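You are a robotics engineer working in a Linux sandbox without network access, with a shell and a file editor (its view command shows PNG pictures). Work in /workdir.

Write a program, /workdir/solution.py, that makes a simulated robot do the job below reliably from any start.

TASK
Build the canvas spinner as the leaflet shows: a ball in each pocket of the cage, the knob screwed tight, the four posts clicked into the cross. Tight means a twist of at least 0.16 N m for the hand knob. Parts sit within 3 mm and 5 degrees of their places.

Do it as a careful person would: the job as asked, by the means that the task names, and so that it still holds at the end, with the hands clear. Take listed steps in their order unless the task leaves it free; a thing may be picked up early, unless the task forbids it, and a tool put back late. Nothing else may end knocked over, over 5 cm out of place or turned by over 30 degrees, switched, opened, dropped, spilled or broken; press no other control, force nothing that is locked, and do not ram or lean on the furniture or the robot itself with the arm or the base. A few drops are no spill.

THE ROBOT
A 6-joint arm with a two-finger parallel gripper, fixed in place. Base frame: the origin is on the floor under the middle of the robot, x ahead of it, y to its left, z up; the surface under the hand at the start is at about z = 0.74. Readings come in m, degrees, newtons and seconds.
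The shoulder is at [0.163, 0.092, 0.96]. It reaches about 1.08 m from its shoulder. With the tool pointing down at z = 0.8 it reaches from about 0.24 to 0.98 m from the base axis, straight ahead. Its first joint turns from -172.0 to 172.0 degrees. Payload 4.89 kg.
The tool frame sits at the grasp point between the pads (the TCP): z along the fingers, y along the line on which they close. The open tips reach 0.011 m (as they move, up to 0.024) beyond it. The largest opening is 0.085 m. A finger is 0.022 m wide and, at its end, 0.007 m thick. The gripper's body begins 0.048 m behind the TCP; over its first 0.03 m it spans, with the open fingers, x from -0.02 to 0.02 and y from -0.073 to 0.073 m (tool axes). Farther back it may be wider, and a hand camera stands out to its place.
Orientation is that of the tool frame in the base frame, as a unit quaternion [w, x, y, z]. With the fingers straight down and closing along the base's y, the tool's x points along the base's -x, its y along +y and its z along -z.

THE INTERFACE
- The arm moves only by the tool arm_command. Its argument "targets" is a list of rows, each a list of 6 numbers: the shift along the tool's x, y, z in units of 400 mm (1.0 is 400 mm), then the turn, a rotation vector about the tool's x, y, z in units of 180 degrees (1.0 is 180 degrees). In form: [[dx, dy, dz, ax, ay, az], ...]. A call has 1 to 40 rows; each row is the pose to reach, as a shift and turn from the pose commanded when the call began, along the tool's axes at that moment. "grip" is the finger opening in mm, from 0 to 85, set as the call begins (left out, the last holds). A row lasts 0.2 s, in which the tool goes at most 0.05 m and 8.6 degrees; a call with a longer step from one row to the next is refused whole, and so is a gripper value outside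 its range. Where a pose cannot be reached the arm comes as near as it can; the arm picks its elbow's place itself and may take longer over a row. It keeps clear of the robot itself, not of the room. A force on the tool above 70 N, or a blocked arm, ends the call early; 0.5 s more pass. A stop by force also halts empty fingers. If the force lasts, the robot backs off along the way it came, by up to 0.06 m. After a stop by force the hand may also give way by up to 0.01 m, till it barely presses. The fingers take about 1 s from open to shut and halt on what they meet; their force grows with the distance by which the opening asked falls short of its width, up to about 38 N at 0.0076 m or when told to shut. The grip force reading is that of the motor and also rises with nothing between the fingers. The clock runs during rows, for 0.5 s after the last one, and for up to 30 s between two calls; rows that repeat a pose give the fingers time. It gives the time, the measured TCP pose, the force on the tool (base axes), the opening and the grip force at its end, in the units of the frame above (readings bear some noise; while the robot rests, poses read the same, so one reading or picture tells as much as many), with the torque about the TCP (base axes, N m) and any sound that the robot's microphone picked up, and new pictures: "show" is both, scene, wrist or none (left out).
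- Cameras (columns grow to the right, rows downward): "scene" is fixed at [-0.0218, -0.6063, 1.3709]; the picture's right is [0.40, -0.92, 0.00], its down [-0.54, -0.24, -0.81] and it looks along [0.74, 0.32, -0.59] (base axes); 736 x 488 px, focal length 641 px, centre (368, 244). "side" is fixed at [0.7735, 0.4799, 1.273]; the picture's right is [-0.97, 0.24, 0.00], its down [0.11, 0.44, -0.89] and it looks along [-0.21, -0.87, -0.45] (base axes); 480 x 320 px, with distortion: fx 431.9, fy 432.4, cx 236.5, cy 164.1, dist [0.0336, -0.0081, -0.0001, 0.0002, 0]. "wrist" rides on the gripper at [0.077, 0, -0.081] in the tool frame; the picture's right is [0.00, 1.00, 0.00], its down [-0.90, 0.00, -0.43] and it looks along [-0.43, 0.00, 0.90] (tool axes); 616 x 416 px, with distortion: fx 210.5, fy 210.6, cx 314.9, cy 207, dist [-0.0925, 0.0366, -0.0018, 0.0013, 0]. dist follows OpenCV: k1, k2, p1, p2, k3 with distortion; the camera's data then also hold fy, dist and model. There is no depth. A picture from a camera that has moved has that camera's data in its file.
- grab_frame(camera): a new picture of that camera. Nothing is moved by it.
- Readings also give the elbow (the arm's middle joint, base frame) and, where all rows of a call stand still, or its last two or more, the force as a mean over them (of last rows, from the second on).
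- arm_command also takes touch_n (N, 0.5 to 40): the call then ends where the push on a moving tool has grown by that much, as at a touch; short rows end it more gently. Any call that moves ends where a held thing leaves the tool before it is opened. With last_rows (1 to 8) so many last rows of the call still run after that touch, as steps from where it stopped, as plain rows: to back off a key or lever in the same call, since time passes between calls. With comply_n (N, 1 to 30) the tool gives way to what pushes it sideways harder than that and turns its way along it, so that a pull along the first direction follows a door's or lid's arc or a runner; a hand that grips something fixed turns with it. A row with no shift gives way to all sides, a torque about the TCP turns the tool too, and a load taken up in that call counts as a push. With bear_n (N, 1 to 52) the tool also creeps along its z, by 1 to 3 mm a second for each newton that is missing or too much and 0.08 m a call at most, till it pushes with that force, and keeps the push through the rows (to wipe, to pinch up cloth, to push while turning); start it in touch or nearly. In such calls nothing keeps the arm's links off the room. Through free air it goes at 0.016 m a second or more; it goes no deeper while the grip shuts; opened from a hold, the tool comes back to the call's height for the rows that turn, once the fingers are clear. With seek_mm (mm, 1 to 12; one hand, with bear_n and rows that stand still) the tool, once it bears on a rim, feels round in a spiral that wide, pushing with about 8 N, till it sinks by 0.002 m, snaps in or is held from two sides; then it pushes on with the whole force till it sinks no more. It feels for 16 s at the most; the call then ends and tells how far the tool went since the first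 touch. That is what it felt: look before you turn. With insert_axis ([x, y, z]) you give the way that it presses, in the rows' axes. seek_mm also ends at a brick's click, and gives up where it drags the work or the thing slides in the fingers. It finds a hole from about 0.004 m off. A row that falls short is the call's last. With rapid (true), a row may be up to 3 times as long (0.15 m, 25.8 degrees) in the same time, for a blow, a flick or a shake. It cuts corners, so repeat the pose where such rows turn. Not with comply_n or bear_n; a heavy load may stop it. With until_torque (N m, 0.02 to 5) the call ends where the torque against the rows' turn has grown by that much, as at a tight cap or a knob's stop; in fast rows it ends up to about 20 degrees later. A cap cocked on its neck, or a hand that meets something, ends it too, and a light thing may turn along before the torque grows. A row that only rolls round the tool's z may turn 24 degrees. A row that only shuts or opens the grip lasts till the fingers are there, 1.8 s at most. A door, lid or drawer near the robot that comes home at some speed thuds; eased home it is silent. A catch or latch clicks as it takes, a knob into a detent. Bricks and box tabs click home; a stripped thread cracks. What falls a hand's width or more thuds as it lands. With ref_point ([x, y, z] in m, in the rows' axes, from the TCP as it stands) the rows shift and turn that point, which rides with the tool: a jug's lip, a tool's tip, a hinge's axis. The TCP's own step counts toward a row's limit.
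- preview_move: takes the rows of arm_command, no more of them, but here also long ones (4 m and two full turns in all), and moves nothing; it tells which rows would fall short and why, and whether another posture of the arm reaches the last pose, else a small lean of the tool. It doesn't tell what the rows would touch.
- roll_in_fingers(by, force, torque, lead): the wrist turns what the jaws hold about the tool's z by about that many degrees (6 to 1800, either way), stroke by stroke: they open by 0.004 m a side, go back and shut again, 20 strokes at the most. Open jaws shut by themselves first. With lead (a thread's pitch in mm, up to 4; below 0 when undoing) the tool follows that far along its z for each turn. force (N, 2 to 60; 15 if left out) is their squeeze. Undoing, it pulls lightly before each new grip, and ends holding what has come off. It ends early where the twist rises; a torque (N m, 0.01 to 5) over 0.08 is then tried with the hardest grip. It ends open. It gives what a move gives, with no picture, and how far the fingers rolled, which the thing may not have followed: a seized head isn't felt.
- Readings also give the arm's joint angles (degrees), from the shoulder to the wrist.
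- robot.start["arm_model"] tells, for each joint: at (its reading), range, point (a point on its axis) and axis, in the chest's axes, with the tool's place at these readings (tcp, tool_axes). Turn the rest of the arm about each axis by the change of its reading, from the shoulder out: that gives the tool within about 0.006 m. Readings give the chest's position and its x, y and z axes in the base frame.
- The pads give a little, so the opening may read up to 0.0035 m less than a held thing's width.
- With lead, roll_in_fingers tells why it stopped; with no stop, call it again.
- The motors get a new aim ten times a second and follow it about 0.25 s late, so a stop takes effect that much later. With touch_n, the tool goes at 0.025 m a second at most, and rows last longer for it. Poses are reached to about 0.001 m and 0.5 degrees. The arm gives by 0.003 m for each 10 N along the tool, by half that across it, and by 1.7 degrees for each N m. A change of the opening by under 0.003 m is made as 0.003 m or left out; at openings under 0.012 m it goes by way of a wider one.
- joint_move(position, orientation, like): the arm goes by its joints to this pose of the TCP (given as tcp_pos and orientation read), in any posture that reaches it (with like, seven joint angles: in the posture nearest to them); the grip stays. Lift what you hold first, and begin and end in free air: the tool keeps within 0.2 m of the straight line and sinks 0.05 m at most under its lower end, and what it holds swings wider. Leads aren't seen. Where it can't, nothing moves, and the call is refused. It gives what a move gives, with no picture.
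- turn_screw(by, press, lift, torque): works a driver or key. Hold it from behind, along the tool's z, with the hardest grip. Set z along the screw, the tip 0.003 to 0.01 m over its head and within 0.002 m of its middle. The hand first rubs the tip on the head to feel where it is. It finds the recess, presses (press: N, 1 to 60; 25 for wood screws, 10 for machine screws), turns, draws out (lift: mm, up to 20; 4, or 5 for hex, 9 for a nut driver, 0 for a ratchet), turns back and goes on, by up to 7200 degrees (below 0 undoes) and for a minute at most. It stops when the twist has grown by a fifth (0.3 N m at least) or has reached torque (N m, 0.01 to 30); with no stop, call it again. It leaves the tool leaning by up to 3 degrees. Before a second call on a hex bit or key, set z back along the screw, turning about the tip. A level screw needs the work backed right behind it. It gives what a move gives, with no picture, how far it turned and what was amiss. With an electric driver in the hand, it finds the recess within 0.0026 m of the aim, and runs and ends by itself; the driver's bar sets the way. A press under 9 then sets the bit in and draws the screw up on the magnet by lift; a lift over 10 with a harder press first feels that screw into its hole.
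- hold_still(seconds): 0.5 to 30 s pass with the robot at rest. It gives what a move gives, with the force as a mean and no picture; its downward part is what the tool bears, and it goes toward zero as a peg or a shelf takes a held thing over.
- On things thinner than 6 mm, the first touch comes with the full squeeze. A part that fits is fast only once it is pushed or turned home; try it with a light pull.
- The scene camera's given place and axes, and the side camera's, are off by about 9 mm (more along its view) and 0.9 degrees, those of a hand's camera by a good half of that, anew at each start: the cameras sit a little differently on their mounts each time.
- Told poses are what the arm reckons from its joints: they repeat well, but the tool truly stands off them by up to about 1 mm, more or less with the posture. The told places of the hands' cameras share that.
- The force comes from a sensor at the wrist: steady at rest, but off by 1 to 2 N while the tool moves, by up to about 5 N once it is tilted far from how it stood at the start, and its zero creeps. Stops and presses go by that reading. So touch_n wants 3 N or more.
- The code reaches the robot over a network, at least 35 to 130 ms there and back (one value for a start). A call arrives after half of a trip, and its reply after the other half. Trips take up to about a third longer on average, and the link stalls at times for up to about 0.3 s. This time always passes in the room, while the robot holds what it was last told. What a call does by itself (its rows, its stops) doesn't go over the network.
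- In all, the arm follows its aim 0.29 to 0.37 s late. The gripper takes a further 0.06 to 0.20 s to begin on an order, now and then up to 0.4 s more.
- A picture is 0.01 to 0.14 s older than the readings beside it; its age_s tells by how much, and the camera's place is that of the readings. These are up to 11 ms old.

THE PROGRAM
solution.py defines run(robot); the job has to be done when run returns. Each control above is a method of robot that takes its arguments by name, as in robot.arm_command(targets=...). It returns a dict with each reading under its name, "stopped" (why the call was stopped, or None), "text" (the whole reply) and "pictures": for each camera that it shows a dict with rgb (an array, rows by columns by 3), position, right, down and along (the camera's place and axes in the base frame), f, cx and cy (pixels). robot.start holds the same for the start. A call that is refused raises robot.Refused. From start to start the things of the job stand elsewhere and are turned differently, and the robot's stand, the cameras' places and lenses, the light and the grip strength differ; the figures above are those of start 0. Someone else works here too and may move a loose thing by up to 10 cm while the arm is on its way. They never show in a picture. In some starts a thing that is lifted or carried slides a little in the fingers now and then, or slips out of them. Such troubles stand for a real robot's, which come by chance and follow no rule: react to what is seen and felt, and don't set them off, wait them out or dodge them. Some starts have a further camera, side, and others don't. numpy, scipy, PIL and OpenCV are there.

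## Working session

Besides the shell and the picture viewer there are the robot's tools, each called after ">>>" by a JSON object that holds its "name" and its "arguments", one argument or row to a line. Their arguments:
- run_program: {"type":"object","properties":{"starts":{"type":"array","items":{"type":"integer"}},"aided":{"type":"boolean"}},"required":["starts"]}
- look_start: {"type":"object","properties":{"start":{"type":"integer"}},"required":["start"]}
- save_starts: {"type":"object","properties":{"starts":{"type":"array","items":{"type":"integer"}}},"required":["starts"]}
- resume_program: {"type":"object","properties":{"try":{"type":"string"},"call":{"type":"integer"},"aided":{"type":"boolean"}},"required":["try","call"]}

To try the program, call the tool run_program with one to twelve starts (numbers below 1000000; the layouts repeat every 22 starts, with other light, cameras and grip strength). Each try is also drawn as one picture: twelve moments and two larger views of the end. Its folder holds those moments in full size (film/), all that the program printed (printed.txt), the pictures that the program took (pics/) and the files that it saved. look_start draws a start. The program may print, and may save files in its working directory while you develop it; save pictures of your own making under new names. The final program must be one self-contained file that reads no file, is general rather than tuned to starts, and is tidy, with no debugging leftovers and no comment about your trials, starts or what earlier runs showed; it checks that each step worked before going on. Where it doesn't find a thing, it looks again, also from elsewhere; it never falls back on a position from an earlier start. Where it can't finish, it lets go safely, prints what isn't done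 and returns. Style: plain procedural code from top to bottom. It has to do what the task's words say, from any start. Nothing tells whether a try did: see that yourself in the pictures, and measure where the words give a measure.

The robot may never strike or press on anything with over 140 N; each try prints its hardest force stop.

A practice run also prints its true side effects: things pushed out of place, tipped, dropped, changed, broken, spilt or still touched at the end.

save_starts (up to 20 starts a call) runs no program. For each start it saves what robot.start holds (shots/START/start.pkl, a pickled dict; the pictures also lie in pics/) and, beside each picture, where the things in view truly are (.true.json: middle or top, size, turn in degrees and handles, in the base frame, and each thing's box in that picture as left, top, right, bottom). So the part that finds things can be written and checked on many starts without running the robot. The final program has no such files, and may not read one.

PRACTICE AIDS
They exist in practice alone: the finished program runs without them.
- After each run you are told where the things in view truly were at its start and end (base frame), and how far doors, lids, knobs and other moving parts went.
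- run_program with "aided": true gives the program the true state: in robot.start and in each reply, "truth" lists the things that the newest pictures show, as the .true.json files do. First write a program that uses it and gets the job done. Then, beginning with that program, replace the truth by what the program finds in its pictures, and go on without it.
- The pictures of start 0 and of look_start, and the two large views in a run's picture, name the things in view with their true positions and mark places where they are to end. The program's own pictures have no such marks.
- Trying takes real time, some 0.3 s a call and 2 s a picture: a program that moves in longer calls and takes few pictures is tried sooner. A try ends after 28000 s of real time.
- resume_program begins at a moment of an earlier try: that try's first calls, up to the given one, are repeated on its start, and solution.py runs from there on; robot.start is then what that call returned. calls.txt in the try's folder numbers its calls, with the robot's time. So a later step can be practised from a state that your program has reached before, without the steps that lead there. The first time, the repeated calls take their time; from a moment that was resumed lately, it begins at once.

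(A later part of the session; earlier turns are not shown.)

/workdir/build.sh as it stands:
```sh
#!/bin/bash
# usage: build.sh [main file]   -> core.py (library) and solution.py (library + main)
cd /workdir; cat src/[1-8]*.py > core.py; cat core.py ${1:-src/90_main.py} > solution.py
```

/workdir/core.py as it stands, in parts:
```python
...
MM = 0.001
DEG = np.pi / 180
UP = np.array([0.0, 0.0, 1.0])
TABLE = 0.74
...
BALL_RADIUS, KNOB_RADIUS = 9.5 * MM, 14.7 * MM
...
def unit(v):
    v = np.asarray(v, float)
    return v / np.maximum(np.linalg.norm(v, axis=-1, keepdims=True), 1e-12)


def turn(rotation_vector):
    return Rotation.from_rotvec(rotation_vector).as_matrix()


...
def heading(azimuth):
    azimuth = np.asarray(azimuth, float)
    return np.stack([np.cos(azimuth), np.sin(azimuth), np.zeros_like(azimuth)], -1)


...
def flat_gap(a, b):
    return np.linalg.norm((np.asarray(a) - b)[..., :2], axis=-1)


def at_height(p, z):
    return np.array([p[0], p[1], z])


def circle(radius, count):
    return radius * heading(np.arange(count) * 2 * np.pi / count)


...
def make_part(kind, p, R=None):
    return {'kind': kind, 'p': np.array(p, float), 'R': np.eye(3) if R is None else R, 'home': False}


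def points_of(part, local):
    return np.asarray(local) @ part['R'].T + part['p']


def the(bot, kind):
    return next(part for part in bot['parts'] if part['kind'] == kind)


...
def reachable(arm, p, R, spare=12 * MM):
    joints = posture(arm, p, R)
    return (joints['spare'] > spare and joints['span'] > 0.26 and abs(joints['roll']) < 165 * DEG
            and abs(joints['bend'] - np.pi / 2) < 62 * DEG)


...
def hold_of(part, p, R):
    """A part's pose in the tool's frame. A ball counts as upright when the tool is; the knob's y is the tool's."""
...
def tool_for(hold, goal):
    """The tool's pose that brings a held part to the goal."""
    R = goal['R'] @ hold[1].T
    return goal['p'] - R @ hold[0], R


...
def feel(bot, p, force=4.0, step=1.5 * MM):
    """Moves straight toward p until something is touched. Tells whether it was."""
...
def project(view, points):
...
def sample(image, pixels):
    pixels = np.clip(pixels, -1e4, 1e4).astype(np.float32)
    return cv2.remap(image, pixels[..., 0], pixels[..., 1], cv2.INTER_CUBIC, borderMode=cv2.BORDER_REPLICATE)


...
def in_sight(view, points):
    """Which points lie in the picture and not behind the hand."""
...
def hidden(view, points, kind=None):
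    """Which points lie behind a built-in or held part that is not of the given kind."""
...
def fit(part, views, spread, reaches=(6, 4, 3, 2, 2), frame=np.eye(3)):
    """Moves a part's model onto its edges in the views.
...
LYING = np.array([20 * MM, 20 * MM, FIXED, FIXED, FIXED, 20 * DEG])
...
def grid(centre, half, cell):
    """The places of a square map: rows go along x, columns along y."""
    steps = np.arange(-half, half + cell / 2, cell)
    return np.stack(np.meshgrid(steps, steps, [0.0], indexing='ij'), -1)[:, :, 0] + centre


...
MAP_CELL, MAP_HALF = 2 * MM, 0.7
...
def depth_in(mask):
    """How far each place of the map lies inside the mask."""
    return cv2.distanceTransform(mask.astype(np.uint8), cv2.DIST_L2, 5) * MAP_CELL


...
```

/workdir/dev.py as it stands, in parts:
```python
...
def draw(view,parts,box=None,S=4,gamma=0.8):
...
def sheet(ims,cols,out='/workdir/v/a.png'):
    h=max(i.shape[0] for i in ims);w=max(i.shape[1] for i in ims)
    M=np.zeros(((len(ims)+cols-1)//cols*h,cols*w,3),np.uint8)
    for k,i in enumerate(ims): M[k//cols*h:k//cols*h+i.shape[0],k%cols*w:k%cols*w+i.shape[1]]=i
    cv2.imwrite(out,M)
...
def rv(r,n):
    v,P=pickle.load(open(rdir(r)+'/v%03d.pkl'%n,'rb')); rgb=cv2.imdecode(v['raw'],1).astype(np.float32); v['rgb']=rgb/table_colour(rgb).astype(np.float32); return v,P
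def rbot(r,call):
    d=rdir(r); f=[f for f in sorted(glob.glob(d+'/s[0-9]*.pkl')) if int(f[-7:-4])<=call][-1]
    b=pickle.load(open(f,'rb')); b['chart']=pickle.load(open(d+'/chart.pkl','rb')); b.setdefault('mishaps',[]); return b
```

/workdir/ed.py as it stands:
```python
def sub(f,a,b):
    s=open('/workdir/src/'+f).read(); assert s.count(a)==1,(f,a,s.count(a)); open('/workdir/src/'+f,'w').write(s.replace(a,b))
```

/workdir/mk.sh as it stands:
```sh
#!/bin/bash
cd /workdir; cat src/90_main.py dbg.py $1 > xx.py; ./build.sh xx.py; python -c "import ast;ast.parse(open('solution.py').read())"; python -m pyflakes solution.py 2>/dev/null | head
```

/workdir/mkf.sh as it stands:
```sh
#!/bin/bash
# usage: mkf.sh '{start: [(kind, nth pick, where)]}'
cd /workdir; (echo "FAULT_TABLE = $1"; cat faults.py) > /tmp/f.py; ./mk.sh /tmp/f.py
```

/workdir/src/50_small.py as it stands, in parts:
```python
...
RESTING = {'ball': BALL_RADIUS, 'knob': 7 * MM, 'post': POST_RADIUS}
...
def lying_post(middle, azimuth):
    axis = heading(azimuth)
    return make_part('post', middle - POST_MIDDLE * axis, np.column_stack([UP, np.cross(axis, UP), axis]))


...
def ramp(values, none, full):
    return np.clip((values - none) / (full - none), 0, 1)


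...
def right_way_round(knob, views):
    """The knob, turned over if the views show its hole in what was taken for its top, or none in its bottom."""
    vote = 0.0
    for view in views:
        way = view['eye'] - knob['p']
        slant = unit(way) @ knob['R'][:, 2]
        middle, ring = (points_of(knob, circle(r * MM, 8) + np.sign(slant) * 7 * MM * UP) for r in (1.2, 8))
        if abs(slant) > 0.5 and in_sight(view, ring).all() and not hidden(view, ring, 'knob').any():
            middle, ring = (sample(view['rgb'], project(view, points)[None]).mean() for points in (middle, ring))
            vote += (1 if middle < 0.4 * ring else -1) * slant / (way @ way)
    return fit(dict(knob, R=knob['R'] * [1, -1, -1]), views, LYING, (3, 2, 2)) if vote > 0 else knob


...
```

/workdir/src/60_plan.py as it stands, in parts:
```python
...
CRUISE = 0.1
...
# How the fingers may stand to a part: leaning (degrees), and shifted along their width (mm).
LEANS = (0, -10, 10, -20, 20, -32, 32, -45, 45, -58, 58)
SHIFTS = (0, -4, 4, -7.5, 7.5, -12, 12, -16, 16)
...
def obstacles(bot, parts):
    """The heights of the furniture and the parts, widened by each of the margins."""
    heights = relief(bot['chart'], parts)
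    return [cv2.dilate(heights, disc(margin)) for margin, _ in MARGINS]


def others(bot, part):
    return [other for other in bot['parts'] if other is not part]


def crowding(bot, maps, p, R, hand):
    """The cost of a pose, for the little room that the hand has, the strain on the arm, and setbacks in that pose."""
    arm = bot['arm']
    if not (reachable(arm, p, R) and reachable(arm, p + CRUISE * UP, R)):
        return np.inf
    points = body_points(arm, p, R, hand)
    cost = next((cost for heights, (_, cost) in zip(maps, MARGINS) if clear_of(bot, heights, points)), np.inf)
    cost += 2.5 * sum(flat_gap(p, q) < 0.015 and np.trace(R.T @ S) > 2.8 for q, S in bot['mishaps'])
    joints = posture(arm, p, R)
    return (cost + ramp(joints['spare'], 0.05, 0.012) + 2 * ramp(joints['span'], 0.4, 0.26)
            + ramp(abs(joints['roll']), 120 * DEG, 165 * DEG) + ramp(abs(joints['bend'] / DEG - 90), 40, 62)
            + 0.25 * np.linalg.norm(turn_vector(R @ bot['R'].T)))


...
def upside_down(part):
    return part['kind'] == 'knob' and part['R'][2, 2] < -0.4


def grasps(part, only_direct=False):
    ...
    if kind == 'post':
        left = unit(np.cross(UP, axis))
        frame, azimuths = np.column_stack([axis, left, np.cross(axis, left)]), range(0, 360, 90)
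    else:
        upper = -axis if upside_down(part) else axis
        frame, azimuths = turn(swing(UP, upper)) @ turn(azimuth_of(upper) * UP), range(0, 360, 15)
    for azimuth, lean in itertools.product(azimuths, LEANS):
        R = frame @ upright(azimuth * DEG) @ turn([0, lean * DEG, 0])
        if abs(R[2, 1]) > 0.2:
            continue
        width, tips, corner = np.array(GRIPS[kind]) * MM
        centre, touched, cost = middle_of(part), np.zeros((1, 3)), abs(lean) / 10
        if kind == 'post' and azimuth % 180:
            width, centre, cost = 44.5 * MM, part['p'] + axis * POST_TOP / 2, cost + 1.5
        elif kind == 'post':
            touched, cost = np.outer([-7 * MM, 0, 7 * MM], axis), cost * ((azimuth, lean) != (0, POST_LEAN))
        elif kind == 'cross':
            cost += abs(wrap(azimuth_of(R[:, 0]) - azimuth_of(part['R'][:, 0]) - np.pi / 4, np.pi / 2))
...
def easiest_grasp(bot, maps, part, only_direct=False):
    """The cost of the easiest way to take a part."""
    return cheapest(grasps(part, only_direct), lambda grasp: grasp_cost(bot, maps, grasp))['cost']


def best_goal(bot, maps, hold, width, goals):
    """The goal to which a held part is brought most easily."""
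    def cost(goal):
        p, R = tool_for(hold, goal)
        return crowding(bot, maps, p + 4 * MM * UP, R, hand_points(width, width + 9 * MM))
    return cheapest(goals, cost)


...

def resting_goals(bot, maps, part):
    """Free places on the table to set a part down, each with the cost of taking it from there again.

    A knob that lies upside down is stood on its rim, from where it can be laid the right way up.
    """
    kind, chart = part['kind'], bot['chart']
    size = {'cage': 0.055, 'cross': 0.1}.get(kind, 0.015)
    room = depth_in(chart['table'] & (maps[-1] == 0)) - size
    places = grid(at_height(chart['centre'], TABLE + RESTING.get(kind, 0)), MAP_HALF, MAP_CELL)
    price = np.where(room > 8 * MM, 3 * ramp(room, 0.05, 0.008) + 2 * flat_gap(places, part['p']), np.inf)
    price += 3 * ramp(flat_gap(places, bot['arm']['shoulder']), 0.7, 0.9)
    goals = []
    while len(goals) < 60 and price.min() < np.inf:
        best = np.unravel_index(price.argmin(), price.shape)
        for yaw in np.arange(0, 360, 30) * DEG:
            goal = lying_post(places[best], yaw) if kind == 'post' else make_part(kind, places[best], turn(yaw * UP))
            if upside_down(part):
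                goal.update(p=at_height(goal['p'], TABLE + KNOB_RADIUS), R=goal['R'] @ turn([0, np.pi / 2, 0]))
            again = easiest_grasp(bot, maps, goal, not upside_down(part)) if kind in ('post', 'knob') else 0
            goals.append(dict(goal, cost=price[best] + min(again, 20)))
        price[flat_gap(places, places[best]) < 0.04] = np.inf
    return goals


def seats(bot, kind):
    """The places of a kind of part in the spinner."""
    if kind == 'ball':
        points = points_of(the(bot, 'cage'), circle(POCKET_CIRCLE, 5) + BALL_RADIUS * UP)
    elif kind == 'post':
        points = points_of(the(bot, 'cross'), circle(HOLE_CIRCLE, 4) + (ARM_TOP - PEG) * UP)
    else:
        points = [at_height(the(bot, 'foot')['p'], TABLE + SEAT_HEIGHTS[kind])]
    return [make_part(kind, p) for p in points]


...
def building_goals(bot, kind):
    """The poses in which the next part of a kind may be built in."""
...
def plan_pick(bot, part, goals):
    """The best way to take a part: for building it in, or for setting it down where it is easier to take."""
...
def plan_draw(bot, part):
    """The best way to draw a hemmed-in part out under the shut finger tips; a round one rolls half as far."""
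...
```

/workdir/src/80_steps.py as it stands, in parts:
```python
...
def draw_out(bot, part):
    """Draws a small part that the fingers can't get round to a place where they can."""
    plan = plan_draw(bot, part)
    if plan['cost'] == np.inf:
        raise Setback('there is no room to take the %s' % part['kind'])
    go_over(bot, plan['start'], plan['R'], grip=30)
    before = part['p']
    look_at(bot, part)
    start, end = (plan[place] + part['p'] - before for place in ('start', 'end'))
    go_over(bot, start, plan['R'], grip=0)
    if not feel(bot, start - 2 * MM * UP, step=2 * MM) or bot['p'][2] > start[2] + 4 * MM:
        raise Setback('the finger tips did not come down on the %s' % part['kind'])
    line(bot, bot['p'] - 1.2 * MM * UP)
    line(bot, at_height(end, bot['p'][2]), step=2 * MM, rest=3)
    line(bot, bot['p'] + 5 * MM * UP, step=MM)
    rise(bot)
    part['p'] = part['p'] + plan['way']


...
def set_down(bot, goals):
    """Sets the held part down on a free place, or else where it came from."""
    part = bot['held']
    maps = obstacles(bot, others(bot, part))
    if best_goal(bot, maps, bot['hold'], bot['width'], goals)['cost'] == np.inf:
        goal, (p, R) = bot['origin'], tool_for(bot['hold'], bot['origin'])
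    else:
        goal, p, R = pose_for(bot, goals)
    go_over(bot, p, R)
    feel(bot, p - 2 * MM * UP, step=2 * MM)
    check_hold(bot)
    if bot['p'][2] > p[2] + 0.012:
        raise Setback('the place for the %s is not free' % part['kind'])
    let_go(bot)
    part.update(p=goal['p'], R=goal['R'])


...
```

View /workdir/v/a.png

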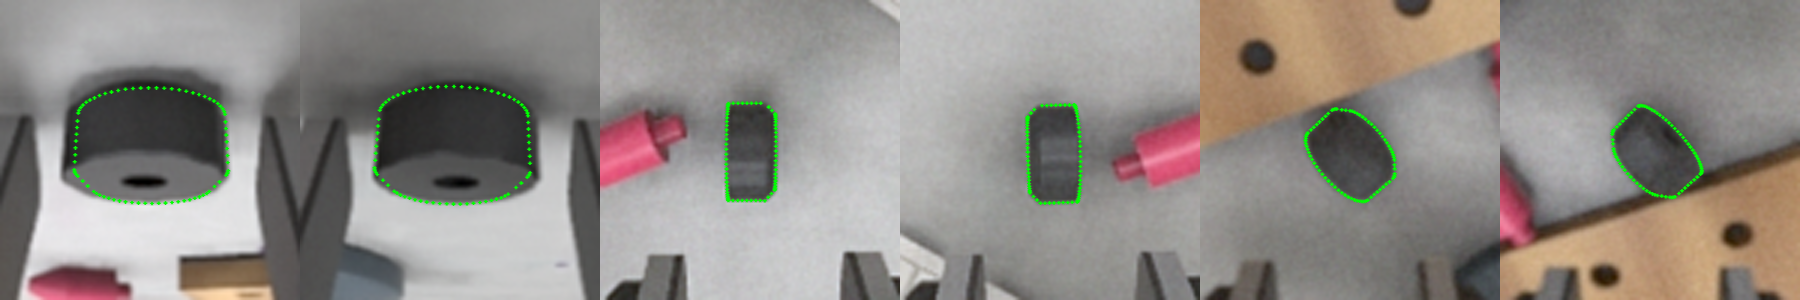

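```bash
cd /workdir && cat > /tmp/a.py <<'E'
import sys; sys.path.insert(0,'/workdir')
from dev import *
ims=[]
for n in 59,61,62,64,66,70:
  v,P=rv('019_start243',n); t=[p for p in P if p['kind']=='knob'][0]; k=fit(t,[v],LYING)
  way=v['eye']-k['p']; sl=unit(way)@k['R'][:,2]; m,r=(points_of(k,circle(r*MM,8)+np.sign(sl)*7*MM*UP) for r in(1.2,8))
  print(n,k['R'][:,2],'m%.2f'%k['match'],'slant %.2f'%sl,in_sight(v,r).all(),hidden(v,r,'knob').any(),[sample(v['rgb'],project(v,x)[None]).mean() for x in(m,r)]); ims.append(draw(v,[k],75,4))
sheet(ims,6)
E
python /tmp/a.py
```

```text
59 [ 0. -0. -1.] m0.86 slant -1.00 True False [np.float32(0.2788147), np.float32(0.4371389)]
61 [ 0.8756  0.483  -0.    ] m0.64 slant 0.18 True False [np.float32(0.37816358), np.float32(0.47969332)]
62 [ 0.874   0.4859 -0.    ] m0.52 slant 0.35 True False [np.float32(0.21989834), np.float32(0.33921313)]
64 [ 0. -0. -1.] m0.89 slant -1.00 True False [np.float32(0.24829315), np.float32(0.41288385)]
66 [-0.  0.  1.] m0.95 slant 0.65 True False [np.float32(0.25521734), np.float32(0.5215108)]
70 [-0.  0. -1.] m0.92 slant -1.00 True False [np.float32(0.3950328), np.float32(0.5929093)]
```

View /workdir/v/a.png

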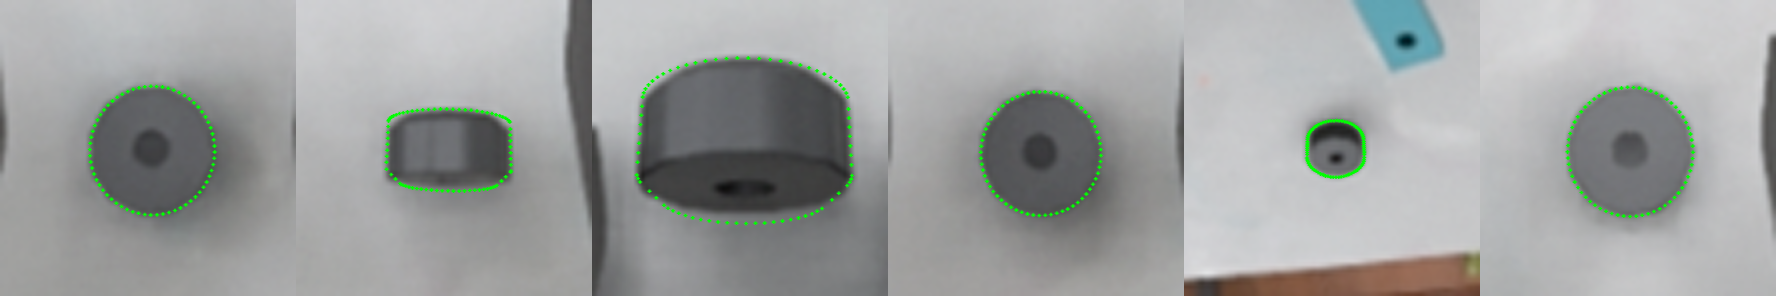

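```bash
cd /workdir && python - <<'E'
from ed import sub
sub('50_small.py',"middle < 0.4 * ring","middle < 0.8 * ring")
sub('50_small.py',"abs(slant) > 0.5 and","abs(slant) > 0.4 and")
sub('60_plan.py',"-58, 58)","-58, 58, -75, 75, -90, 90)")
sub('60_plan.py',"        if abs(R[2, 1]) > 0.2:\n","        if abs(R[2, 1]) > 0.2 or R[2, 2] > -0.5:\n")
s=open('src/60_plan.py').read()
a=s.index('def resting_goals('); b=s.index('def seats(')
s=s[:a]+'''def resting_poses(part, place, yaw):
    """Poses in which to let go of a part on the table, each with the pose in which it then 'lies'.

    The knob may be let go aslant, and drops flat. If it is upside down, it is first stood on its rim.
    """
    kind = part['kind']
    flat = lying_post(place, yaw) if kind == 'post' else make_part(kind, place, turn(yaw * UP))
    poses = [] if upside_down(part) else [dict(flat, lies=flat, cost=0.0)]
    for side in (-1, 1) if kind == 'knob' else ():
        tilted = make_part(kind, at_height(place, TABLE + KNOB_RADIUS) + 8 * MM * side * heading(yaw),
                           flat['R'] @ turn([0, side * (90 if upside_down(part) else 40) * DEG, 0]))
        poses.append(dict(tilted, lies=tilted if upside_down(part) else flat, cost=3.0))
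    return poses


def resting_goals(bot, maps, part):
    """Free places on the table to set a part down, each with the cost of taking it from there to build it in."""
    kind, chart = part['kind'], bot['chart']
    size = {'cage': 0.055, 'cross': 0.1}.get(kind, 0.015)
    room = depth_in(chart['table'] & (maps[-1] == 0)) - size
    places = grid(at_height(chart['centre'], TABLE + RESTING.get(kind, 0)), MAP_HALF, MAP_CELL)
    price = np.where(room > 8 * MM, 3 * ramp(room, 0.05, 0.008) + 2 * flat_gap(places, part['p']), np.inf)
    price += 3 * ramp(flat_gap(places, bot['arm']['shoulder']), 0.7, 0.9)
    goals = []
    for _ in range(5):
        best = np.unravel_index(price.argmin(), price.shape)
        for yaw in np.arange(0, 360, 30) * DEG:
            for pose in resting_poses(part, places[best], yaw):
                again = easiest_grasp(bot, maps, pose['lies'], True) if kind == 'post' else 0
                goals.append(dict(pose, cost=pose['cost'] + price[best] + min(again, 20)))
        price[flat_gap(places, places[best]) < 0.04] = np.inf
    return goals


'''+s[b:]
open('src/60_plan.py','w').write(s)
sub('80_steps.py',"    part.update(p=goal['p'], R=goal['R'])\n","    part.update({key: goal.get('lies', goal)[key] for key in ('p', 'R')})\n")
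sub('80_steps.py',"if not feel(bot, start - 2 * MM * UP, step=2 * MM)","if not feel(bot, start - 5 * MM * UP, step=2 * MM)")
E
awk 'length>120{print FILENAME": "FNR}' src/*.py; ./build.sh; cat > /tmp/a.py <<'E'
import sys; sys.path.insert(0,'/workdir')
from dev import *
import re,time
for r,c in ('019_start245',186),('019_start248',206),('019_start243',183):
 b=rbot(r,c); k=[p for p in b['parts'] if p['kind']=='knob'][0]; print(r,k['p'],k['R'][:,2])
 for _ in range(3):
  t=time.time(); pl=plan_pick(b,k,building_goals(b,'knob'))
  if pl['cost']==np.inf: print('none',plan_draw(b,k)['cost']); break
  print(pl['cost'],pl['aside'],pl['R'][:,2],time.time()-t)
  g=best_goal(b,obstacles(b,others(b,k)),hold_of(k,pl['p'],pl['R']),pl['width'],pl['goals']); print(' goal',g['p'],g['R'][:,2],tool_for(hold_of(k,pl['p'],pl['R']),g)[1][:,2])
  if not pl['aside']: break
  k.update(p=g['lies']['p'],R=g['lies']['R'])
E
python /tmp/a.py
```

```text
019_start245 [0.5665 0.6334 0.7546] [0.8385 0.5436 0.0386]
14.527215358090304 True [-0.1857 -0.1204 -0.9752] 1.1380348205566406
 goal [0.4405 0.5371 0.7547] [ 0.3214 -0.5567  0.766 ] [ 0.2868 -0.4967 -0.8192]
0.2221583645370127 False [ 0.  0. -1.] 0.4929924011230469
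 goal [0.6241 0.4377 0.8203] [0. 0. 1.] [ 0.  0. -1.]
019_start248 [0.2306 0.8503 0.7546] [ 0.927  -0.3741  0.029 ]
none 13.852862639716339
019_start243 [0.1466 0.6772 0.747 ] [ 0. -0. -1.]
8.442905964132514 True [ 0.455   0.2717 -0.848 ] 40.88241910934448
 goal [0.164  0.6372 0.7547] [-0.866 -0.5    0.   ] [-0.7344 -0.424  -0.5299]
9.107517181218704 True [ 0.4589  0.265  -0.848 ] 0.5067927837371826
 goal [0.1889 0.6052 0.747 ] [0. 0. 1.] [-0.848  -0.     -0.5299]
0.14424093648059513 False [ 0.  0. -1.] 0.4456789493560791
 goal [0.0508 0.7947 0.8203] [0. 0. 1.] [ 0.  0. -1.]
```

```bash
cd /workdir && python - <<'E'
from ed import sub
sub('60_plan.py',"        if abs(R[2, 1]) > 0.2 or R[2, 2] > -0.5:\n","        if abs(R[2, 1]) > 0.2:\n")
sub('60_plan.py',"    if not (reachable(arm, p, R) and reachable(arm, p + CRUISE * UP, R)):","    if not (R[2, 2] < -0.5 and reachable(arm, p, R) and reachable(arm, p + CRUISE * UP, R)):")
E
./mkf.sh "{243:[('knob',1,'carry'),('post',3,'over'),('post',6,'over')], 245:[('knob',1,'carry'),('post',2,'near')], 248:[('knob',1,'near'),('post',1,'over')], 252:[('ball',1,'near'),('ball',5,'near'),('cage',1,'near')], 253:[('cross',1,'near'),('post',2,'noclick')]}"
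```

```text
(no output)
```

>>> {"name": "run_program", "arguments": {
  "starts": [243,245,248,252,253,254,255],
  "aided": true
}}

```text
start 243: the program ran to its end; ended at 1249 s after 471 calls; force stops 0; side effects: none; picture: runs/020_start243/film.png
truly, at the start (base frame, m): spinner foot middle [0.052, 0.794, 0.778], turned -40.0 degrees; ball cage middle [-0.126, 0.686, 0.748], turned 71.0 degrees; spinner cross middle [0.006, 0.509, 0.752], turned 144.0 degrees; steel ball middle [0.117, 0.906, 0.762], turned -48.0 degrees; steel ball middle [0.158, 0.709, 0.749], turned 105.0 degrees; steel ball middle [0.24, 0.693, 0.749], turned 35.0 degrees; steel ball middle [0.202, 0.65, 0.749], turned -27.0 degrees; steel ball middle [0.39, 0.759, 0.749], turned 9.0 degrees; hand knob middle [0.165, 0.621, 0.747], turned 6.0 degrees; canvas post middle [0.329, 0.72, 0.749], turned -79.0 degrees; canvas post middle [-0.004, 0.909, 0.749], turned 171.0 degrees; canvas post middle [0.089, 0.977, 0.749], turned -87.0 degrees; canvas post middle [0.425, 0.806, 0.749], turned 143.0 degrees
truly, at the end (base frame, m): spinner foot middle [0.052, 0.794, 0.778], turned -40.0 degrees; ball cage middle [0.052, 0.795, 0.77], turned 72.0 degrees; spinner cross middle [0.052, 0.794, 0.793], turned 155.0 degrees; steel ball middle [0.027, 0.762, 0.771], turned -83.0 degrees; steel ball middle [0.051, 0.835, 0.771], turned 74.0 degrees; steel ball middle [0.013, 0.808, 0.771], turned 20.0 degrees; steel ball middle [0.088, 0.808, 0.771], turned -6.0 degrees; steel ball middle [0.075, 0.761, 0.771], turned -34.0 degrees; hand knob middle [0.052, 0.794, 0.813], turned -10.0 degrees; canvas post middle [-0.026, 0.83, 0.808], turned -159.0 degrees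; canvas post middle [0.016, 0.716, 0.81], turned 169.0 degrees; canvas post middle [0.13, 0.758, 0.808], turned -13.0 degrees; canvas post middle [0.088, 0.872, 0.808], turned -18.0 degrees; parts board middle [0.218, 0.853, 0.746], turned 50.0 degrees; spinner leaflet middle [-0.145, 0.966, 0.873], turned 45.0 degrees; blue cloth middle [0.263, 1.065, 0.757], its own corners [[0.238, 1.076, 0.741], [0.284, 1.181, 0.763], [0.218, 1.049, 0.767], [0.224, 0.95, 0.742]], 31% lying open
truly, parts that move: top sink unit drawer slides from 0 (shut) to 475 (open) mm: 0 at the start, 0 to 0 on the way, 0 at the end; bottom right small drawer cabinet drawer slides from 0 (shut) to 125 (open) mm: 0 at the start, 0 to 0 on the way, 0 at the end
Setback: the arm was stopped on its way: injected slip
Setback: the post slipped out of the fingers
Setback: the post is not fast
Setback: the post is not fast
Setback: the spinner is not where it was seen
Setback: the post is not fast
Setback: the post is not fast
The spinner is built.

start 245: the program ran to its end; ended at 1130 s after 424 calls; force stops 0; side effects: none; picture: runs/020_start245/film.png
truly, at the start (base frame, m): spinner foot middle [0.624, 0.438, 0.778], turned -3.0 degrees; ball cage middle [0.407, 0.607, 0.748], turned 16.0 degrees; spinner cross middle [0.381, 0.368, 0.752], turned 44.0 degrees; steel ball middle [0.635, 0.323, 0.749], turned -155.0 degrees; steel ball middle [0.567, 0.271, 0.749], turned -92.0 degrees; steel ball middle [0.772, 0.585, 0.749], turned 127.0 degrees; steel ball middle [0.614, 0.55, 0.749], turned -37.0 degrees; steel ball middle [0.736, 0.29, 0.749], turned 152.0 degrees; hand knob middle [0.749, 0.649, 0.747], turned 67.0 degrees; canvas post middle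 [0.532, 0.61, 0.749], turned -125.0 degrees; canvas post middle [0.618, 0.601, 0.749], turned -71.0 degrees; canvas post middle [0.661, 0.259, 0.749], turned 8.0 degrees; canvas post middle [0.682, 0.595, 0.749], turned 72.0 degrees; label card middle [0.07, 0.42, 0.911], turned 0.0 degrees; date stamp middle [0.12, 0.6, 0.948], turned 0.0 degrees
truly, at the end (base frame, m): spinner foot middle [0.624, 0.438, 0.778], turned -3.0 degrees; ball cage middle [0.624, 0.438, 0.77], turned -3.0 degrees; spinner cross middle [0.624, 0.439, 0.793], turned 60.0 degrees; steel ball middle [0.663, 0.448, 0.771], turned -125.0 degrees; steel ball middle [0.586, 0.453, 0.771], turned -53.0 degrees; steel ball middle [0.599, 0.407, 0.771], turned 89.0 degrees; steel ball middle [0.646, 0.405, 0.771], turned -19.0 degrees; steel ball middle [0.627, 0.478, 0.771], turned 164.0 degrees; hand knob middle [0.624, 0.438, 0.813], turned 43.0 degrees; canvas post middle [0.667, 0.513, 0.808], turned 121.0 degrees; canvas post middle [0.549, 0.482, 0.808], turned 7.0 degrees; canvas post middle [0.581, 0.364, 0.808], turned 89.0 degrees; canvas post middle [0.699, 0.396, 0.808], turned 144.0 degrees; parts board middle [0.77, 0.442, 0.746], turned 0.0 degrees; yellow t-shirt middle [0.962, 0.367, 0.762], its own corners (two of the hem, then the upper outer ends) [[0.911, 0.343, 0.743], [0.966, 0.373, 0.742], [0.994, 0.305, 0.741], [0.918, 0.482, 0.741]], the middle of its top edge [1.007, 0.402, 0.742], 22% lying open; blue cloth middle [0.939, 0.567, 0.757], its own corners [[0.929, 0.592, 0.741], [1.037, 0.634, 0.763], [0.896, 0.587, 0.767], [0.83, 0.513, 0.742]], 31% lying open
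Setback: the arm was stopped on its way: stopped in row 8: the held thing left the tool; the commanded pose is now the measured one
Setback: the arm was stopped on its way: injected slip
Setback: the arm was stopped on its way: injected slip
The spinner is built.

start 248: the program ran to its end; ended at 1110 s after 420 calls; force stops 0; side effects: none; picture: runs/020_start248/film.png
truly, at the start (base frame, m): spinner foot middle [0.168, 0.723, 0.778], turned 45.0 degrees; ball cage middle [-0.096, 0.673, 0.748], turned -149.0 degrees; spinner cross middle [0.055, 0.549, 0.752], turned 140.0 degrees; steel ball middle [0.313, 0.891, 0.762], turned 150.0 degrees; steel ball middle [0.082, 0.87, 0.749], turned 65.0 degrees; steel ball middle [0.064, 0.92, 0.749], turned 2.0 degrees; steel ball middle [0.12, 0.835, 0.749], turned -38.0 degrees; steel ball middle [0.101, 0.949, 0.749], turned -98.0 degrees; hand knob middle [0.179, 0.876, 0.747], turned -1.0 degrees; canvas post middle [0.471, 0.782, 0.749], turned 124.0 degrees; canvas post middle [0.3, 0.661, 0.749], turned -23.0 degrees; canvas post middle [0.227, 0.834, 0.749], turned -128.0 degrees; canvas post middle [0.373, 0.688, 0.749], turned -29.0 degrees; date stamp middle [-0.269, 0.509, 0.948], turned 45.0 degrees; label card middle [-0.177, 0.346, 0.911], turned 45.0 degrees; top sink unit drawer middle [-0.3, 0.373, 0.788], slid to 0.0 (shut 0.0, open 0.475)
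truly, at the end (base frame, m): spinner foot middle [0.168, 0.723, 0.778], turned 45.0 degrees; ball cage middle [0.168, 0.723, 0.77], turned -147.0 degrees; spinner cross middle [0.169, 0.723, 0.793], turned 104.0 degrees; steel ball middle [0.142, 0.692, 0.771], turned 140.0 degrees; steel ball middle [0.133, 0.737, 0.771], turned 74.0 degrees; steel ball middle [0.19, 0.691, 0.771], turned -11.0 degrees; steel ball middle [0.207, 0.734, 0.771], turned -8.0 degrees; steel ball middle [0.17, 0.764, 0.771], turned -133.0 degrees; hand knob middle [0.168, 0.723, 0.813], turned 156.0 degrees; canvas post middle [0.148, 0.806, 0.808], turned 173.0 degrees; canvas post middle [0.189, 0.639, 0.808], turned 7.0 degrees; canvas post middle [0.252, 0.743, 0.808], turned -118.0 degrees; canvas post middle [0.085, 0.702, 0.808], turned 140.0 degrees; parts board middle [0.3, 0.869, 0.746], turned 44.0 degrees; spinner leaflet middle [-0.075, 0.966, 0.873], turned 45.0 degrees; yellow t-shirt middle [0.491, 0.94, 0.762], its own corners (two of the hem, then the upper outer ends) [[0.472, 0.888, 0.743], [0.49, 0.947, 0.742], [0.558, 0.919, 0.741], [0.379, 0.99, 0.741]], the middle of its top edge [0.498, 0.997, 0.742], 22% lying open
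truly, parts that move: top sink unit drawer slides from 0 (shut) to 475 (open) mm: 0 at the start, 0 to 0 on the way, 0 at the end
Setback: the cage has moved
Setback: the arm was stopped on its way: injected slip
Setback: the knob is not where it was seen
Setback: the knob is not where it was seen
The spinner is built.

start 252: the program ran to its end; ended at 1014 s after 363 calls; force stops 0; side effects: none; picture: runs/020_start252/film.png
truly, at the start (base frame, m): spinner foot middle [0.062, 0.617, 0.778], turned 45.0 degrees; ball cage middle [-0.175, 0.599, 0.748], turned 44.0 degrees; spinner cross middle [-0.023, 0.433, 0.752], turned 90.0 degrees; steel ball middle [0.079, 0.771, 0.749], turned 45.0 degrees; steel ball middle [0.026, 0.873, 0.749], turned -143.0 degrees; steel ball middle [0.017, 0.721, 0.749], turned 136.0 degrees; steel ball middle [0.03, 0.788, 0.749], turned -137.0 degrees; steel ball middle [0.083, 0.841, 0.749], turned 47.0 degrees; hand knob middle [0.265, 0.556, 0.747], turned -10.0 degrees; canvas post middle [0.187, 0.502, 0.749], turned -17.0 degrees; canvas post middle [0.114, 0.925, 0.749], turned -3.0 degrees; canvas post middle [0.223, 0.622, 0.749], turned -177.0 degrees; canvas post middle [0.145, 0.528, 0.749], turned 109.0 degrees
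truly, at the end (base frame, m): spinner foot middle [0.062, 0.617, 0.778], turned 45.0 degrees; ball cage middle [0.062, 0.616, 0.77], turned 32.0 degrees; spinner cross middle [0.062, 0.616, 0.793], turned -179.0 degrees; steel ball middle [0.088, 0.648, 0.771], turned 51.0 degrees; steel ball middle [0.04, 0.65, 0.771], turned -156.0 degrees; steel ball middle [0.097, 0.601, 0.771], turned -12.0 degrees; steel ball middle [0.022, 0.606, 0.771], turned -93.0 degrees; steel ball middle [0.058, 0.575, 0.771], turned -135.0 degrees; hand knob middle [0.062, 0.617, 0.813], turned -7.0 degrees; canvas post middle [0.148, 0.617, 0.808], turned 15.0 degrees; canvas post middle [0.061, 0.702, 0.808], turned 160.0 degrees; canvas post middle [0.063, 0.53, 0.808], turned -9.0 degrees; canvas post middle [-0.024, 0.615, 0.808], turned 158.0 degrees; parts board middle [0.197, 0.751, 0.746], turned 45.0 degrees; spinner leaflet middle [-0.181, 0.86, 0.873], turned 45.0 degrees; yellow t-shirt middle [0.385, 0.833, 0.762], its own corners (two of the hem, then the upper outer ends) [[0.366, 0.781, 0.743], [0.384, 0.84, 0.742], [0.452, 0.813, 0.741], [0.273, 0.884, 0.741]], the middle of its top edge [0.393, 0.89, 0.742], 22% lying open
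Setback: the arm was stopped on its way: injected slip
Setback: the arm was stopped on its way: stopped in row 9: the held thing left the tool; the commanded pose is now the measured one
Setback: the arm was stopped on its way: injected slip
Setback: the arm was stopped on its way: injected slip
The spinner is built.

start 253: the program ran to its end; ended at 1043 s after 384 calls; force stops 0; side effects: none; picture: runs/020_start253/film.png
truly, at the start (base frame, m): spinner foot middle [0.125, 0.675, 0.778], turned 52.0 degrees; ball cage middle [-0.132, 0.657, 0.748], turned -142.0 degrees; spinner cross middle [0.048, 0.503, 0.752], turned 90.0 degrees; steel ball middle [0.421, 0.704, 0.749], turned 41.0 degrees; steel ball middle [0.178, 0.884, 0.762], turned -109.0 degrees; steel ball middle [0.196, 0.784, 0.749], turned -50.0 degrees; steel ball middle [0.427, 0.77, 0.749], turned -92.0 degrees; steel ball middle [0.384, 0.796, 0.749], turned 154.0 degrees; hand knob middle [0.347, 0.687, 0.747], turned 57.0 degrees; canvas post middle [0.303, 0.667, 0.749], turned 40.0 degrees; canvas post middle [0.248, 0.57, 0.749], turned -26.0 degrees; canvas post middle [0.005, 0.727, 0.749], turned 80.0 degrees; canvas post middle [0.067, 0.899, 0.749], turned -114.0 degrees; date stamp middle [-0.304, 0.474, 0.948], turned 45.0 degrees; label card middle [-0.212, 0.311, 0.911], turned 45.0 degrees; top sink unit drawer middle [-0.335, 0.338, 0.788], slid to 0.0 (shut 0.0, open 0.475)
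truly, at the end (base frame, m): spinner foot middle [0.125, 0.675, 0.778], turned 52.0 degrees; ball cage middle [0.125, 0.676, 0.77], turned -162.0 degrees; spinner cross middle [0.124, 0.675, 0.793], turned 116.0 degrees; steel ball middle [0.138, 0.637, 0.771], turned 26.0 degrees; steel ball middle [0.093, 0.698, 0.771], turned -141.0 degrees; steel ball middle [0.165, 0.676, 0.771], turned -62.0 degrees; steel ball middle [0.136, 0.715, 0.771], turned -129.0 degrees; steel ball middle [0.094, 0.653, 0.771], turned 153.0 degrees; hand knob middle [0.125, 0.675, 0.813], turned 70.0 degrees; canvas post middle [0.162, 0.598, 0.808], turned -11.0 degrees; canvas post middle [0.087, 0.752, 0.808], turned -175.0 degrees; canvas post middle [0.047, 0.638, 0.808], turned 155.0 degrees; canvas post middle [0.202, 0.712, 0.808], turned 11.0 degrees; parts board middle [0.267, 0.822, 0.746], turned 45.0 degrees; spinner leaflet middle [-0.11, 0.93, 0.873], turned 45.0 degrees; yellow t-shirt middle [0.456, 0.904, 0.762], its own corners (two of the hem, then the upper outer ends) [[0.437, 0.852, 0.743], [0.455, 0.911, 0.742], [0.523, 0.883, 0.741], [0.344, 0.955, 0.741]], the middle of its top edge [0.463, 0.961, 0.742], 22% lying open
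truly, parts that move: top sink unit drawer slides from 0 (shut) to 475 (open) mm: 0 at the start, 0 to 0 on the way, 0 at the end
Setback: the arm was stopped on its way: injected slip
Setback: the cross slipped out of the fingers
Setback: the post has moved
The spinner is built.

start 254: the program ran to its end; ended at 969 s after 359 calls; force stops 0; side effects: none; picture: runs/020_start254/film.png
truly, at the start (base frame, m): spinner foot middle [0.005, 0.668, 0.778], turned 39.0 degrees; ball cage middle [-0.217, 0.536, 0.748], turned 46.0 degrees; spinner cross middle [-0.058, 0.397, 0.752], turned 90.0 degrees; steel ball middle [0.109, 0.734, 0.76], turned -94.0 degrees; steel ball middle [0.112, 0.611, 0.749], turned 10.0 degrees; steel ball middle [0.143, 0.768, 0.761], turned -63.0 degrees; steel ball middle [0.157, 0.527, 0.749], turned -14.0 degrees; steel ball middle [0.048, 0.841, 0.749], turned -68.0 degrees; hand knob middle [0.084, 0.542, 0.747], turned 26.0 degrees; canvas post middle [0.278, 0.589, 0.749], turned -20.0 degrees; canvas post middle [0.088, 0.834, 0.749], turned 140.0 degrees; canvas post middle [0.155, 0.46, 0.749], turned 16.0 degrees; canvas post middle [0.227, 0.543, 0.749], turned -7.0 degrees; parts board middle [0.161, 0.716, 0.746], turned 45.0 degrees; date stamp middle [-0.41, 0.368, 0.948], turned 45.0 degrees; label card middle [-0.318, 0.205, 0.911], turned 45.0 degrees
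truly, at the end (base frame, m): spinner foot middle [0.005, 0.668, 0.778], turned 39.0 degrees; ball cage middle [0.005, 0.668, 0.77], turned 42.0 degrees; spinner cross middle [0.004, 0.668, 0.793], turned 61.0 degrees; steel ball middle [-0.031, 0.652, 0.771], turned -56.0 degrees; steel ball middle [-0.023, 0.698, 0.771], turned 52.0 degrees; steel ball middle [0.044, 0.66, 0.771], turned -44.0 degrees; steel ball middle [0.009, 0.628, 0.771], turned 22.0 degrees; steel ball middle [0.024, 0.703, 0.771], turned -9.0 degrees; hand knob middle [0.005, 0.668, 0.813], turned 19.0 degrees; canvas post middle [0.047, 0.743, 0.808], turned -82.0 degrees; canvas post middle [0.079, 0.626, 0.808], turned 25.0 degrees; canvas post middle [-0.071, 0.711, 0.808], turned -141.0 degrees; canvas post middle [-0.038, 0.593, 0.808], turned 165.0 degrees; parts board middle [0.161, 0.715, 0.746], turned 45.0 degrees; spinner leaflet middle [-0.211, 0.799, 0.873], turned 45.0 degrees; blue cloth middle [0.192, 0.924, 0.757], its own corners [[0.167, 0.934, 0.741], [0.214, 1.04, 0.763], [0.148, 0.907, 0.767], [0.153, 0.808, 0.742]], 31% lying open
Setback: the cage slipped out of the fingers
Setback: the post has moved
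The spinner is built.

start 255: the program ran to its end; ended at 917 s after 337 calls; force stops 0; side effects: none; picture: runs/020_start255/film.png
truly, at the start (base frame, m): spinner foot middle [0.032, 0.644, 0.778], turned 139.0 degrees; ball cage middle [-0.236, 0.612, 0.748], turned 49.0 degrees; spinner cross middle [-0.092, 0.421, 0.752], turned 27.0 degrees; steel ball middle [0.157, 0.584, 0.749], turned -102.0 degrees; steel ball middle [0.215, 0.597, 0.749], turned 4.0 degrees; steel ball middle [-0.207, 0.708, 0.749], turned 84.0 degrees; steel ball middle [0.221, 0.716, 0.762], turned -144.0 degrees; steel ball middle [0.179, 0.745, 0.762], turned 87.0 degrees; hand knob middle [-0.086, 0.842, 0.747], turned 33.0 degrees; canvas post middle [0.133, 0.521, 0.749], turned -119.0 degrees; canvas post middle [0.269, 0.653, 0.749], turned 32.0 degrees; canvas post middle [-0.04, 0.79, 0.749], turned -120.0 degrees; canvas post middle [0.019, 0.882, 0.749], turned -4.0 degrees
truly, at the end (base frame, m): spinner foot middle [0.032, 0.644, 0.778], turned 139.0 degrees; ball cage middle [0.032, 0.644, 0.77], turned 27.0 degrees; spinner cross middle [0.032, 0.644, 0.793], turned 30.0 degrees; steel ball middle [-0.008, 0.638, 0.771], turned -92.0 degrees; steel ball middle [0.013, 0.681, 0.771], turned -30.0 degrees; steel ball middle [0.061, 0.673, 0.771], turned 24.0 degrees; steel ball middle [0.068, 0.626, 0.771], turned -171.0 degrees; steel ball middle [0.026, 0.604, 0.771], turned 48.0 degrees; hand knob middle [0.032, 0.644, 0.813], turned 39.0 degrees; canvas post middle [0.075, 0.569, 0.808], turned 23.0 degrees; canvas post middle [0.107, 0.686, 0.808], turned 14.0 degrees; canvas post middle [-0.011, 0.718, 0.808], turned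 20.0 degrees; canvas post middle [-0.043, 0.601, 0.808], turned 141.0 degrees; parts board middle [0.126, 0.751, 0.746], turned 45.0 degrees; yellow t-shirt middle [0.315, 0.833, 0.762], its own corners (two of the hem, then the upper outer ends) [[0.295, 0.781, 0.743], [0.313, 0.84, 0.742], [0.381, 0.813, 0.741], [0.202, 0.884, 0.741]], the middle of its top edge [0.322, 0.89, 0.742], 22% lying open; blue cloth middle [0.157, 0.959, 0.757], its own corners [[0.132, 0.97, 0.741], [0.178, 1.075, 0.763], [0.112, 0.943, 0.767], [0.118, 0.844, 0.742]], 31% lying open
Setback: the knob has moved
The spinner is built.
```

```bash
cd /workdir && grep -A70 -m1 "FAULT ('post" runs/020_start243/log.txt | grep -v "stock" | cut -c1-5,17-150 | grep -v "spinner v.*True" | head -32; echo; for f in runs/01[6-9]*/log.txt runs/020*/log.txt; do awk -v f=$f '/PLAN/{k=$5} /^ *[0-9]+ +[0-9.]+ +[0-9]+ +!.*left the tool/{print substr(f,6,12),k,$5,$9,$(NF-3),$(NF-2),$(NF-1)}' $f; done
```

```text
 317    ! FAULT ('post', 6, 'over') [-0.011   0.7251  0.8367]
 320  SETBACK in check_hold the post slipped out of the fingers view 85 [-0.0108, 0.7243, 0.8367] 0.0
 331   seats post 3 e[-0.2  1.2 -1.5] t0
 338  SETBACK in make_fast the post is not fast view 90 [0.0161, 0.7141, 0.8707] 0.0099
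 347   seats post 3 e[-0.5  0.9 -1.5] t0
 354  SETBACK in make_fast the post is not fast view 95 [0.0182, 0.7136, 0.8696] 0.0099
 364   seats post 3 e[-0.6  0.  -1.5] t0
 366   spinner v100 False foot m0.92/52 e[-1.   0.9  0. ] t0 cross m0.18/11 e[-0.5  0.9 -0.9] t2
 366  SETBACK in make_fast the spinner is not where it was seen view 100 [0.0194, 0.7172, 0.8544] 0.0
 377   seats post 3 e[-0.7  0.8 -1.5] t0
 384  SETBACK in make_fast the post is not fast view 105 [0.006, 0.7195, 0.8701] 0.0099
 393   seats post 3 e[-0.8  1.1 -1.5] t0
 400  SETBACK in make_fast the post is not fast view 110 [0.0126, 0.7164, 0.8702] 0.0099
 409   seats post 3 e[-1.2  0.3 -1.5] t0
 435   pressed False steps 20
 437  PLAN post [0.1674 0.6781 0.749 ] cost 1.1  w18 tilt 32
 439   near v116 post m0.71/82 e[-0.  -0.5  0. ] t90
 444   picked v117 post m0.66/87 e[-0.1  0.6  0. ] t90 op 0.0175 38.9 
 446   held v118 post m0.76/45 e[-0.   0.5  0.1] t0 slid [-1.2  0.1 -0.9] [ 0.  -0.8  0.1]
 448   held v119 post m0.82/44 e[ 0.1  0.7 -0. ] t1 slid [-0.2  0.  -0. ] [ 0.  -0.2  0. ]
 451   held v120 post m0.80/44 e[ 0.   0.1 -0.1] t1 slid [ 0.1 -0.2 -0.2] [-0.   0.1 -0.1]
 454   lowered tries 1 off [0.  0.  0.8]
 464    ! snap  [0.1485, 0.7578, 0.8153] 0.0175 
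 465   pressed True steps 8
 470   seats post 4 e[-0.6 -0.2 -1.5] t0
 471  END cpu 149 views 122

018_start241 cage None 4: [-0.1578, 0.7845, 0.7911]
018_start241 post thud 16: [0.2167, 0.7295, 0.8715]
018_start244 post None 4: [0.4656, 0.5135, 0.7879]
018_start245 knob None 1: [0.4835, 0.432, 0.7751]
019_start249 cross None 5: [0.408, 0.3798, 0.8802]
019_start251 cross None 4: [0.3396, 0.4214, 0.799]
020_start245 cage thud 8: [0.4766, 0.5516, 0.8697]
020_start252 cage None 9: [0.0623, 0.6162, 0.8716]
020_start253 cross None 1: [0.1249, 0.6756, 0.878]
020_start254 cage None 4: [-0.217, 0.536, 0.7911]
```

```bash
cd /workdir && ls runs/020_start243 | grep -v "pkl" ; sed -n 333,338p runs/020_start243/calls.txt | cut -c1-250; grep -A12 "^ 331" runs/020_start243/log.txt | cut -c1-160 | head -8; ./build.sh; cat > /tmp/a.py <<'E'
import sys; sys.path.insert(0,'/workdir')
from dev import *
ims=[]
for n in 90,100,115:
  v,P=rv('020_start243',n); t=min([p for p in P if p['kind']=='post'],key=lambda p:flat_gap(p['p'],v['tool'][0])); print(n,v['tool'][0],t['p'],[(x['centre'],x['tilt']) for x in v['truth'] if 'post' in x['name'] and flat_gap(x['centre'],t['p'])<.02]); ims.append(draw(v,[t,the({'parts':P},'cross')],(160,60,470,330),1.6))
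sheet(ims,3)
E
python /tmp/a.py
```

```text
calls.txt
film
film.png
log.txt
pics
printed.txt
solution.py
333 923.6 s arm_command
334 924.8 s arm_command
335 925.9 s arm_command
336 928.5 s arm_command
337 930.0 s arm_command
338 931.1 s arm_command
 331  906.8 1663  spinner v89 True foot m0.85/286 e[-0.9  0.7  0. ] t0 cross m0.67/402 e[-0.2  0.8 -0. ] t0
 331  906.8 1664  seats post 3 e[-0.2  1.2 -1.5] t0
 331  906.8 1676 stock v89 foH0.93 caH0.85 baH0.00 baH0.00 baH0.00 baH0.00 baH0.00 crH0.86 knH0.00 poH0.00 poH0.00 poH0.00 bo0.80 po0.75 foot [0.0511 0.7947 0.7
 333  923.6 1704  spinner v90 True foot m0.88/43 e[-0.9  0.9  0. ] t0 cross m0.90/50 e[-1.   0.2 -0.5] t2
 338  931.1 1744 SETBACK in make_fast the post is not fast view 90 [0.0161, 0.7141, 0.8707] 0.0099
 347  949.7 1769  spinner v94 True foot m0.93/292 e[-1.   0.7  0. ] t0 cross m0.82/314 e[-1.   0.3 -0.2] t0
 347  949.7 1769  seats post 3 e[-0.5  0.9 -1.5] t0
 347  949.7 1782 stock v94 foH0.93 caH0.85 baH0.00 baH0.00 baH0.00 baH0.00 baH0.00 crH0.86 knH0.00 poH0.00 poH0.00 poH0.00 bo0.85 po0.76 foot [0.051  0.7947 0.7
90 [0.0165 0.7172 0.8535] [0.0158 0.7162 0.786 ] [([0.018, 0.712, 0.808], 8)]
100 [0.0194 0.7172 0.8544] [0.0184 0.714  0.786 ] [([0.013, 0.714, 0.808], 9)]
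115 [0.0269 0.7116 0.8543] [0.0278 0.7113 0.786 ] [([0.024, 0.714, 0.808], 5)]
```

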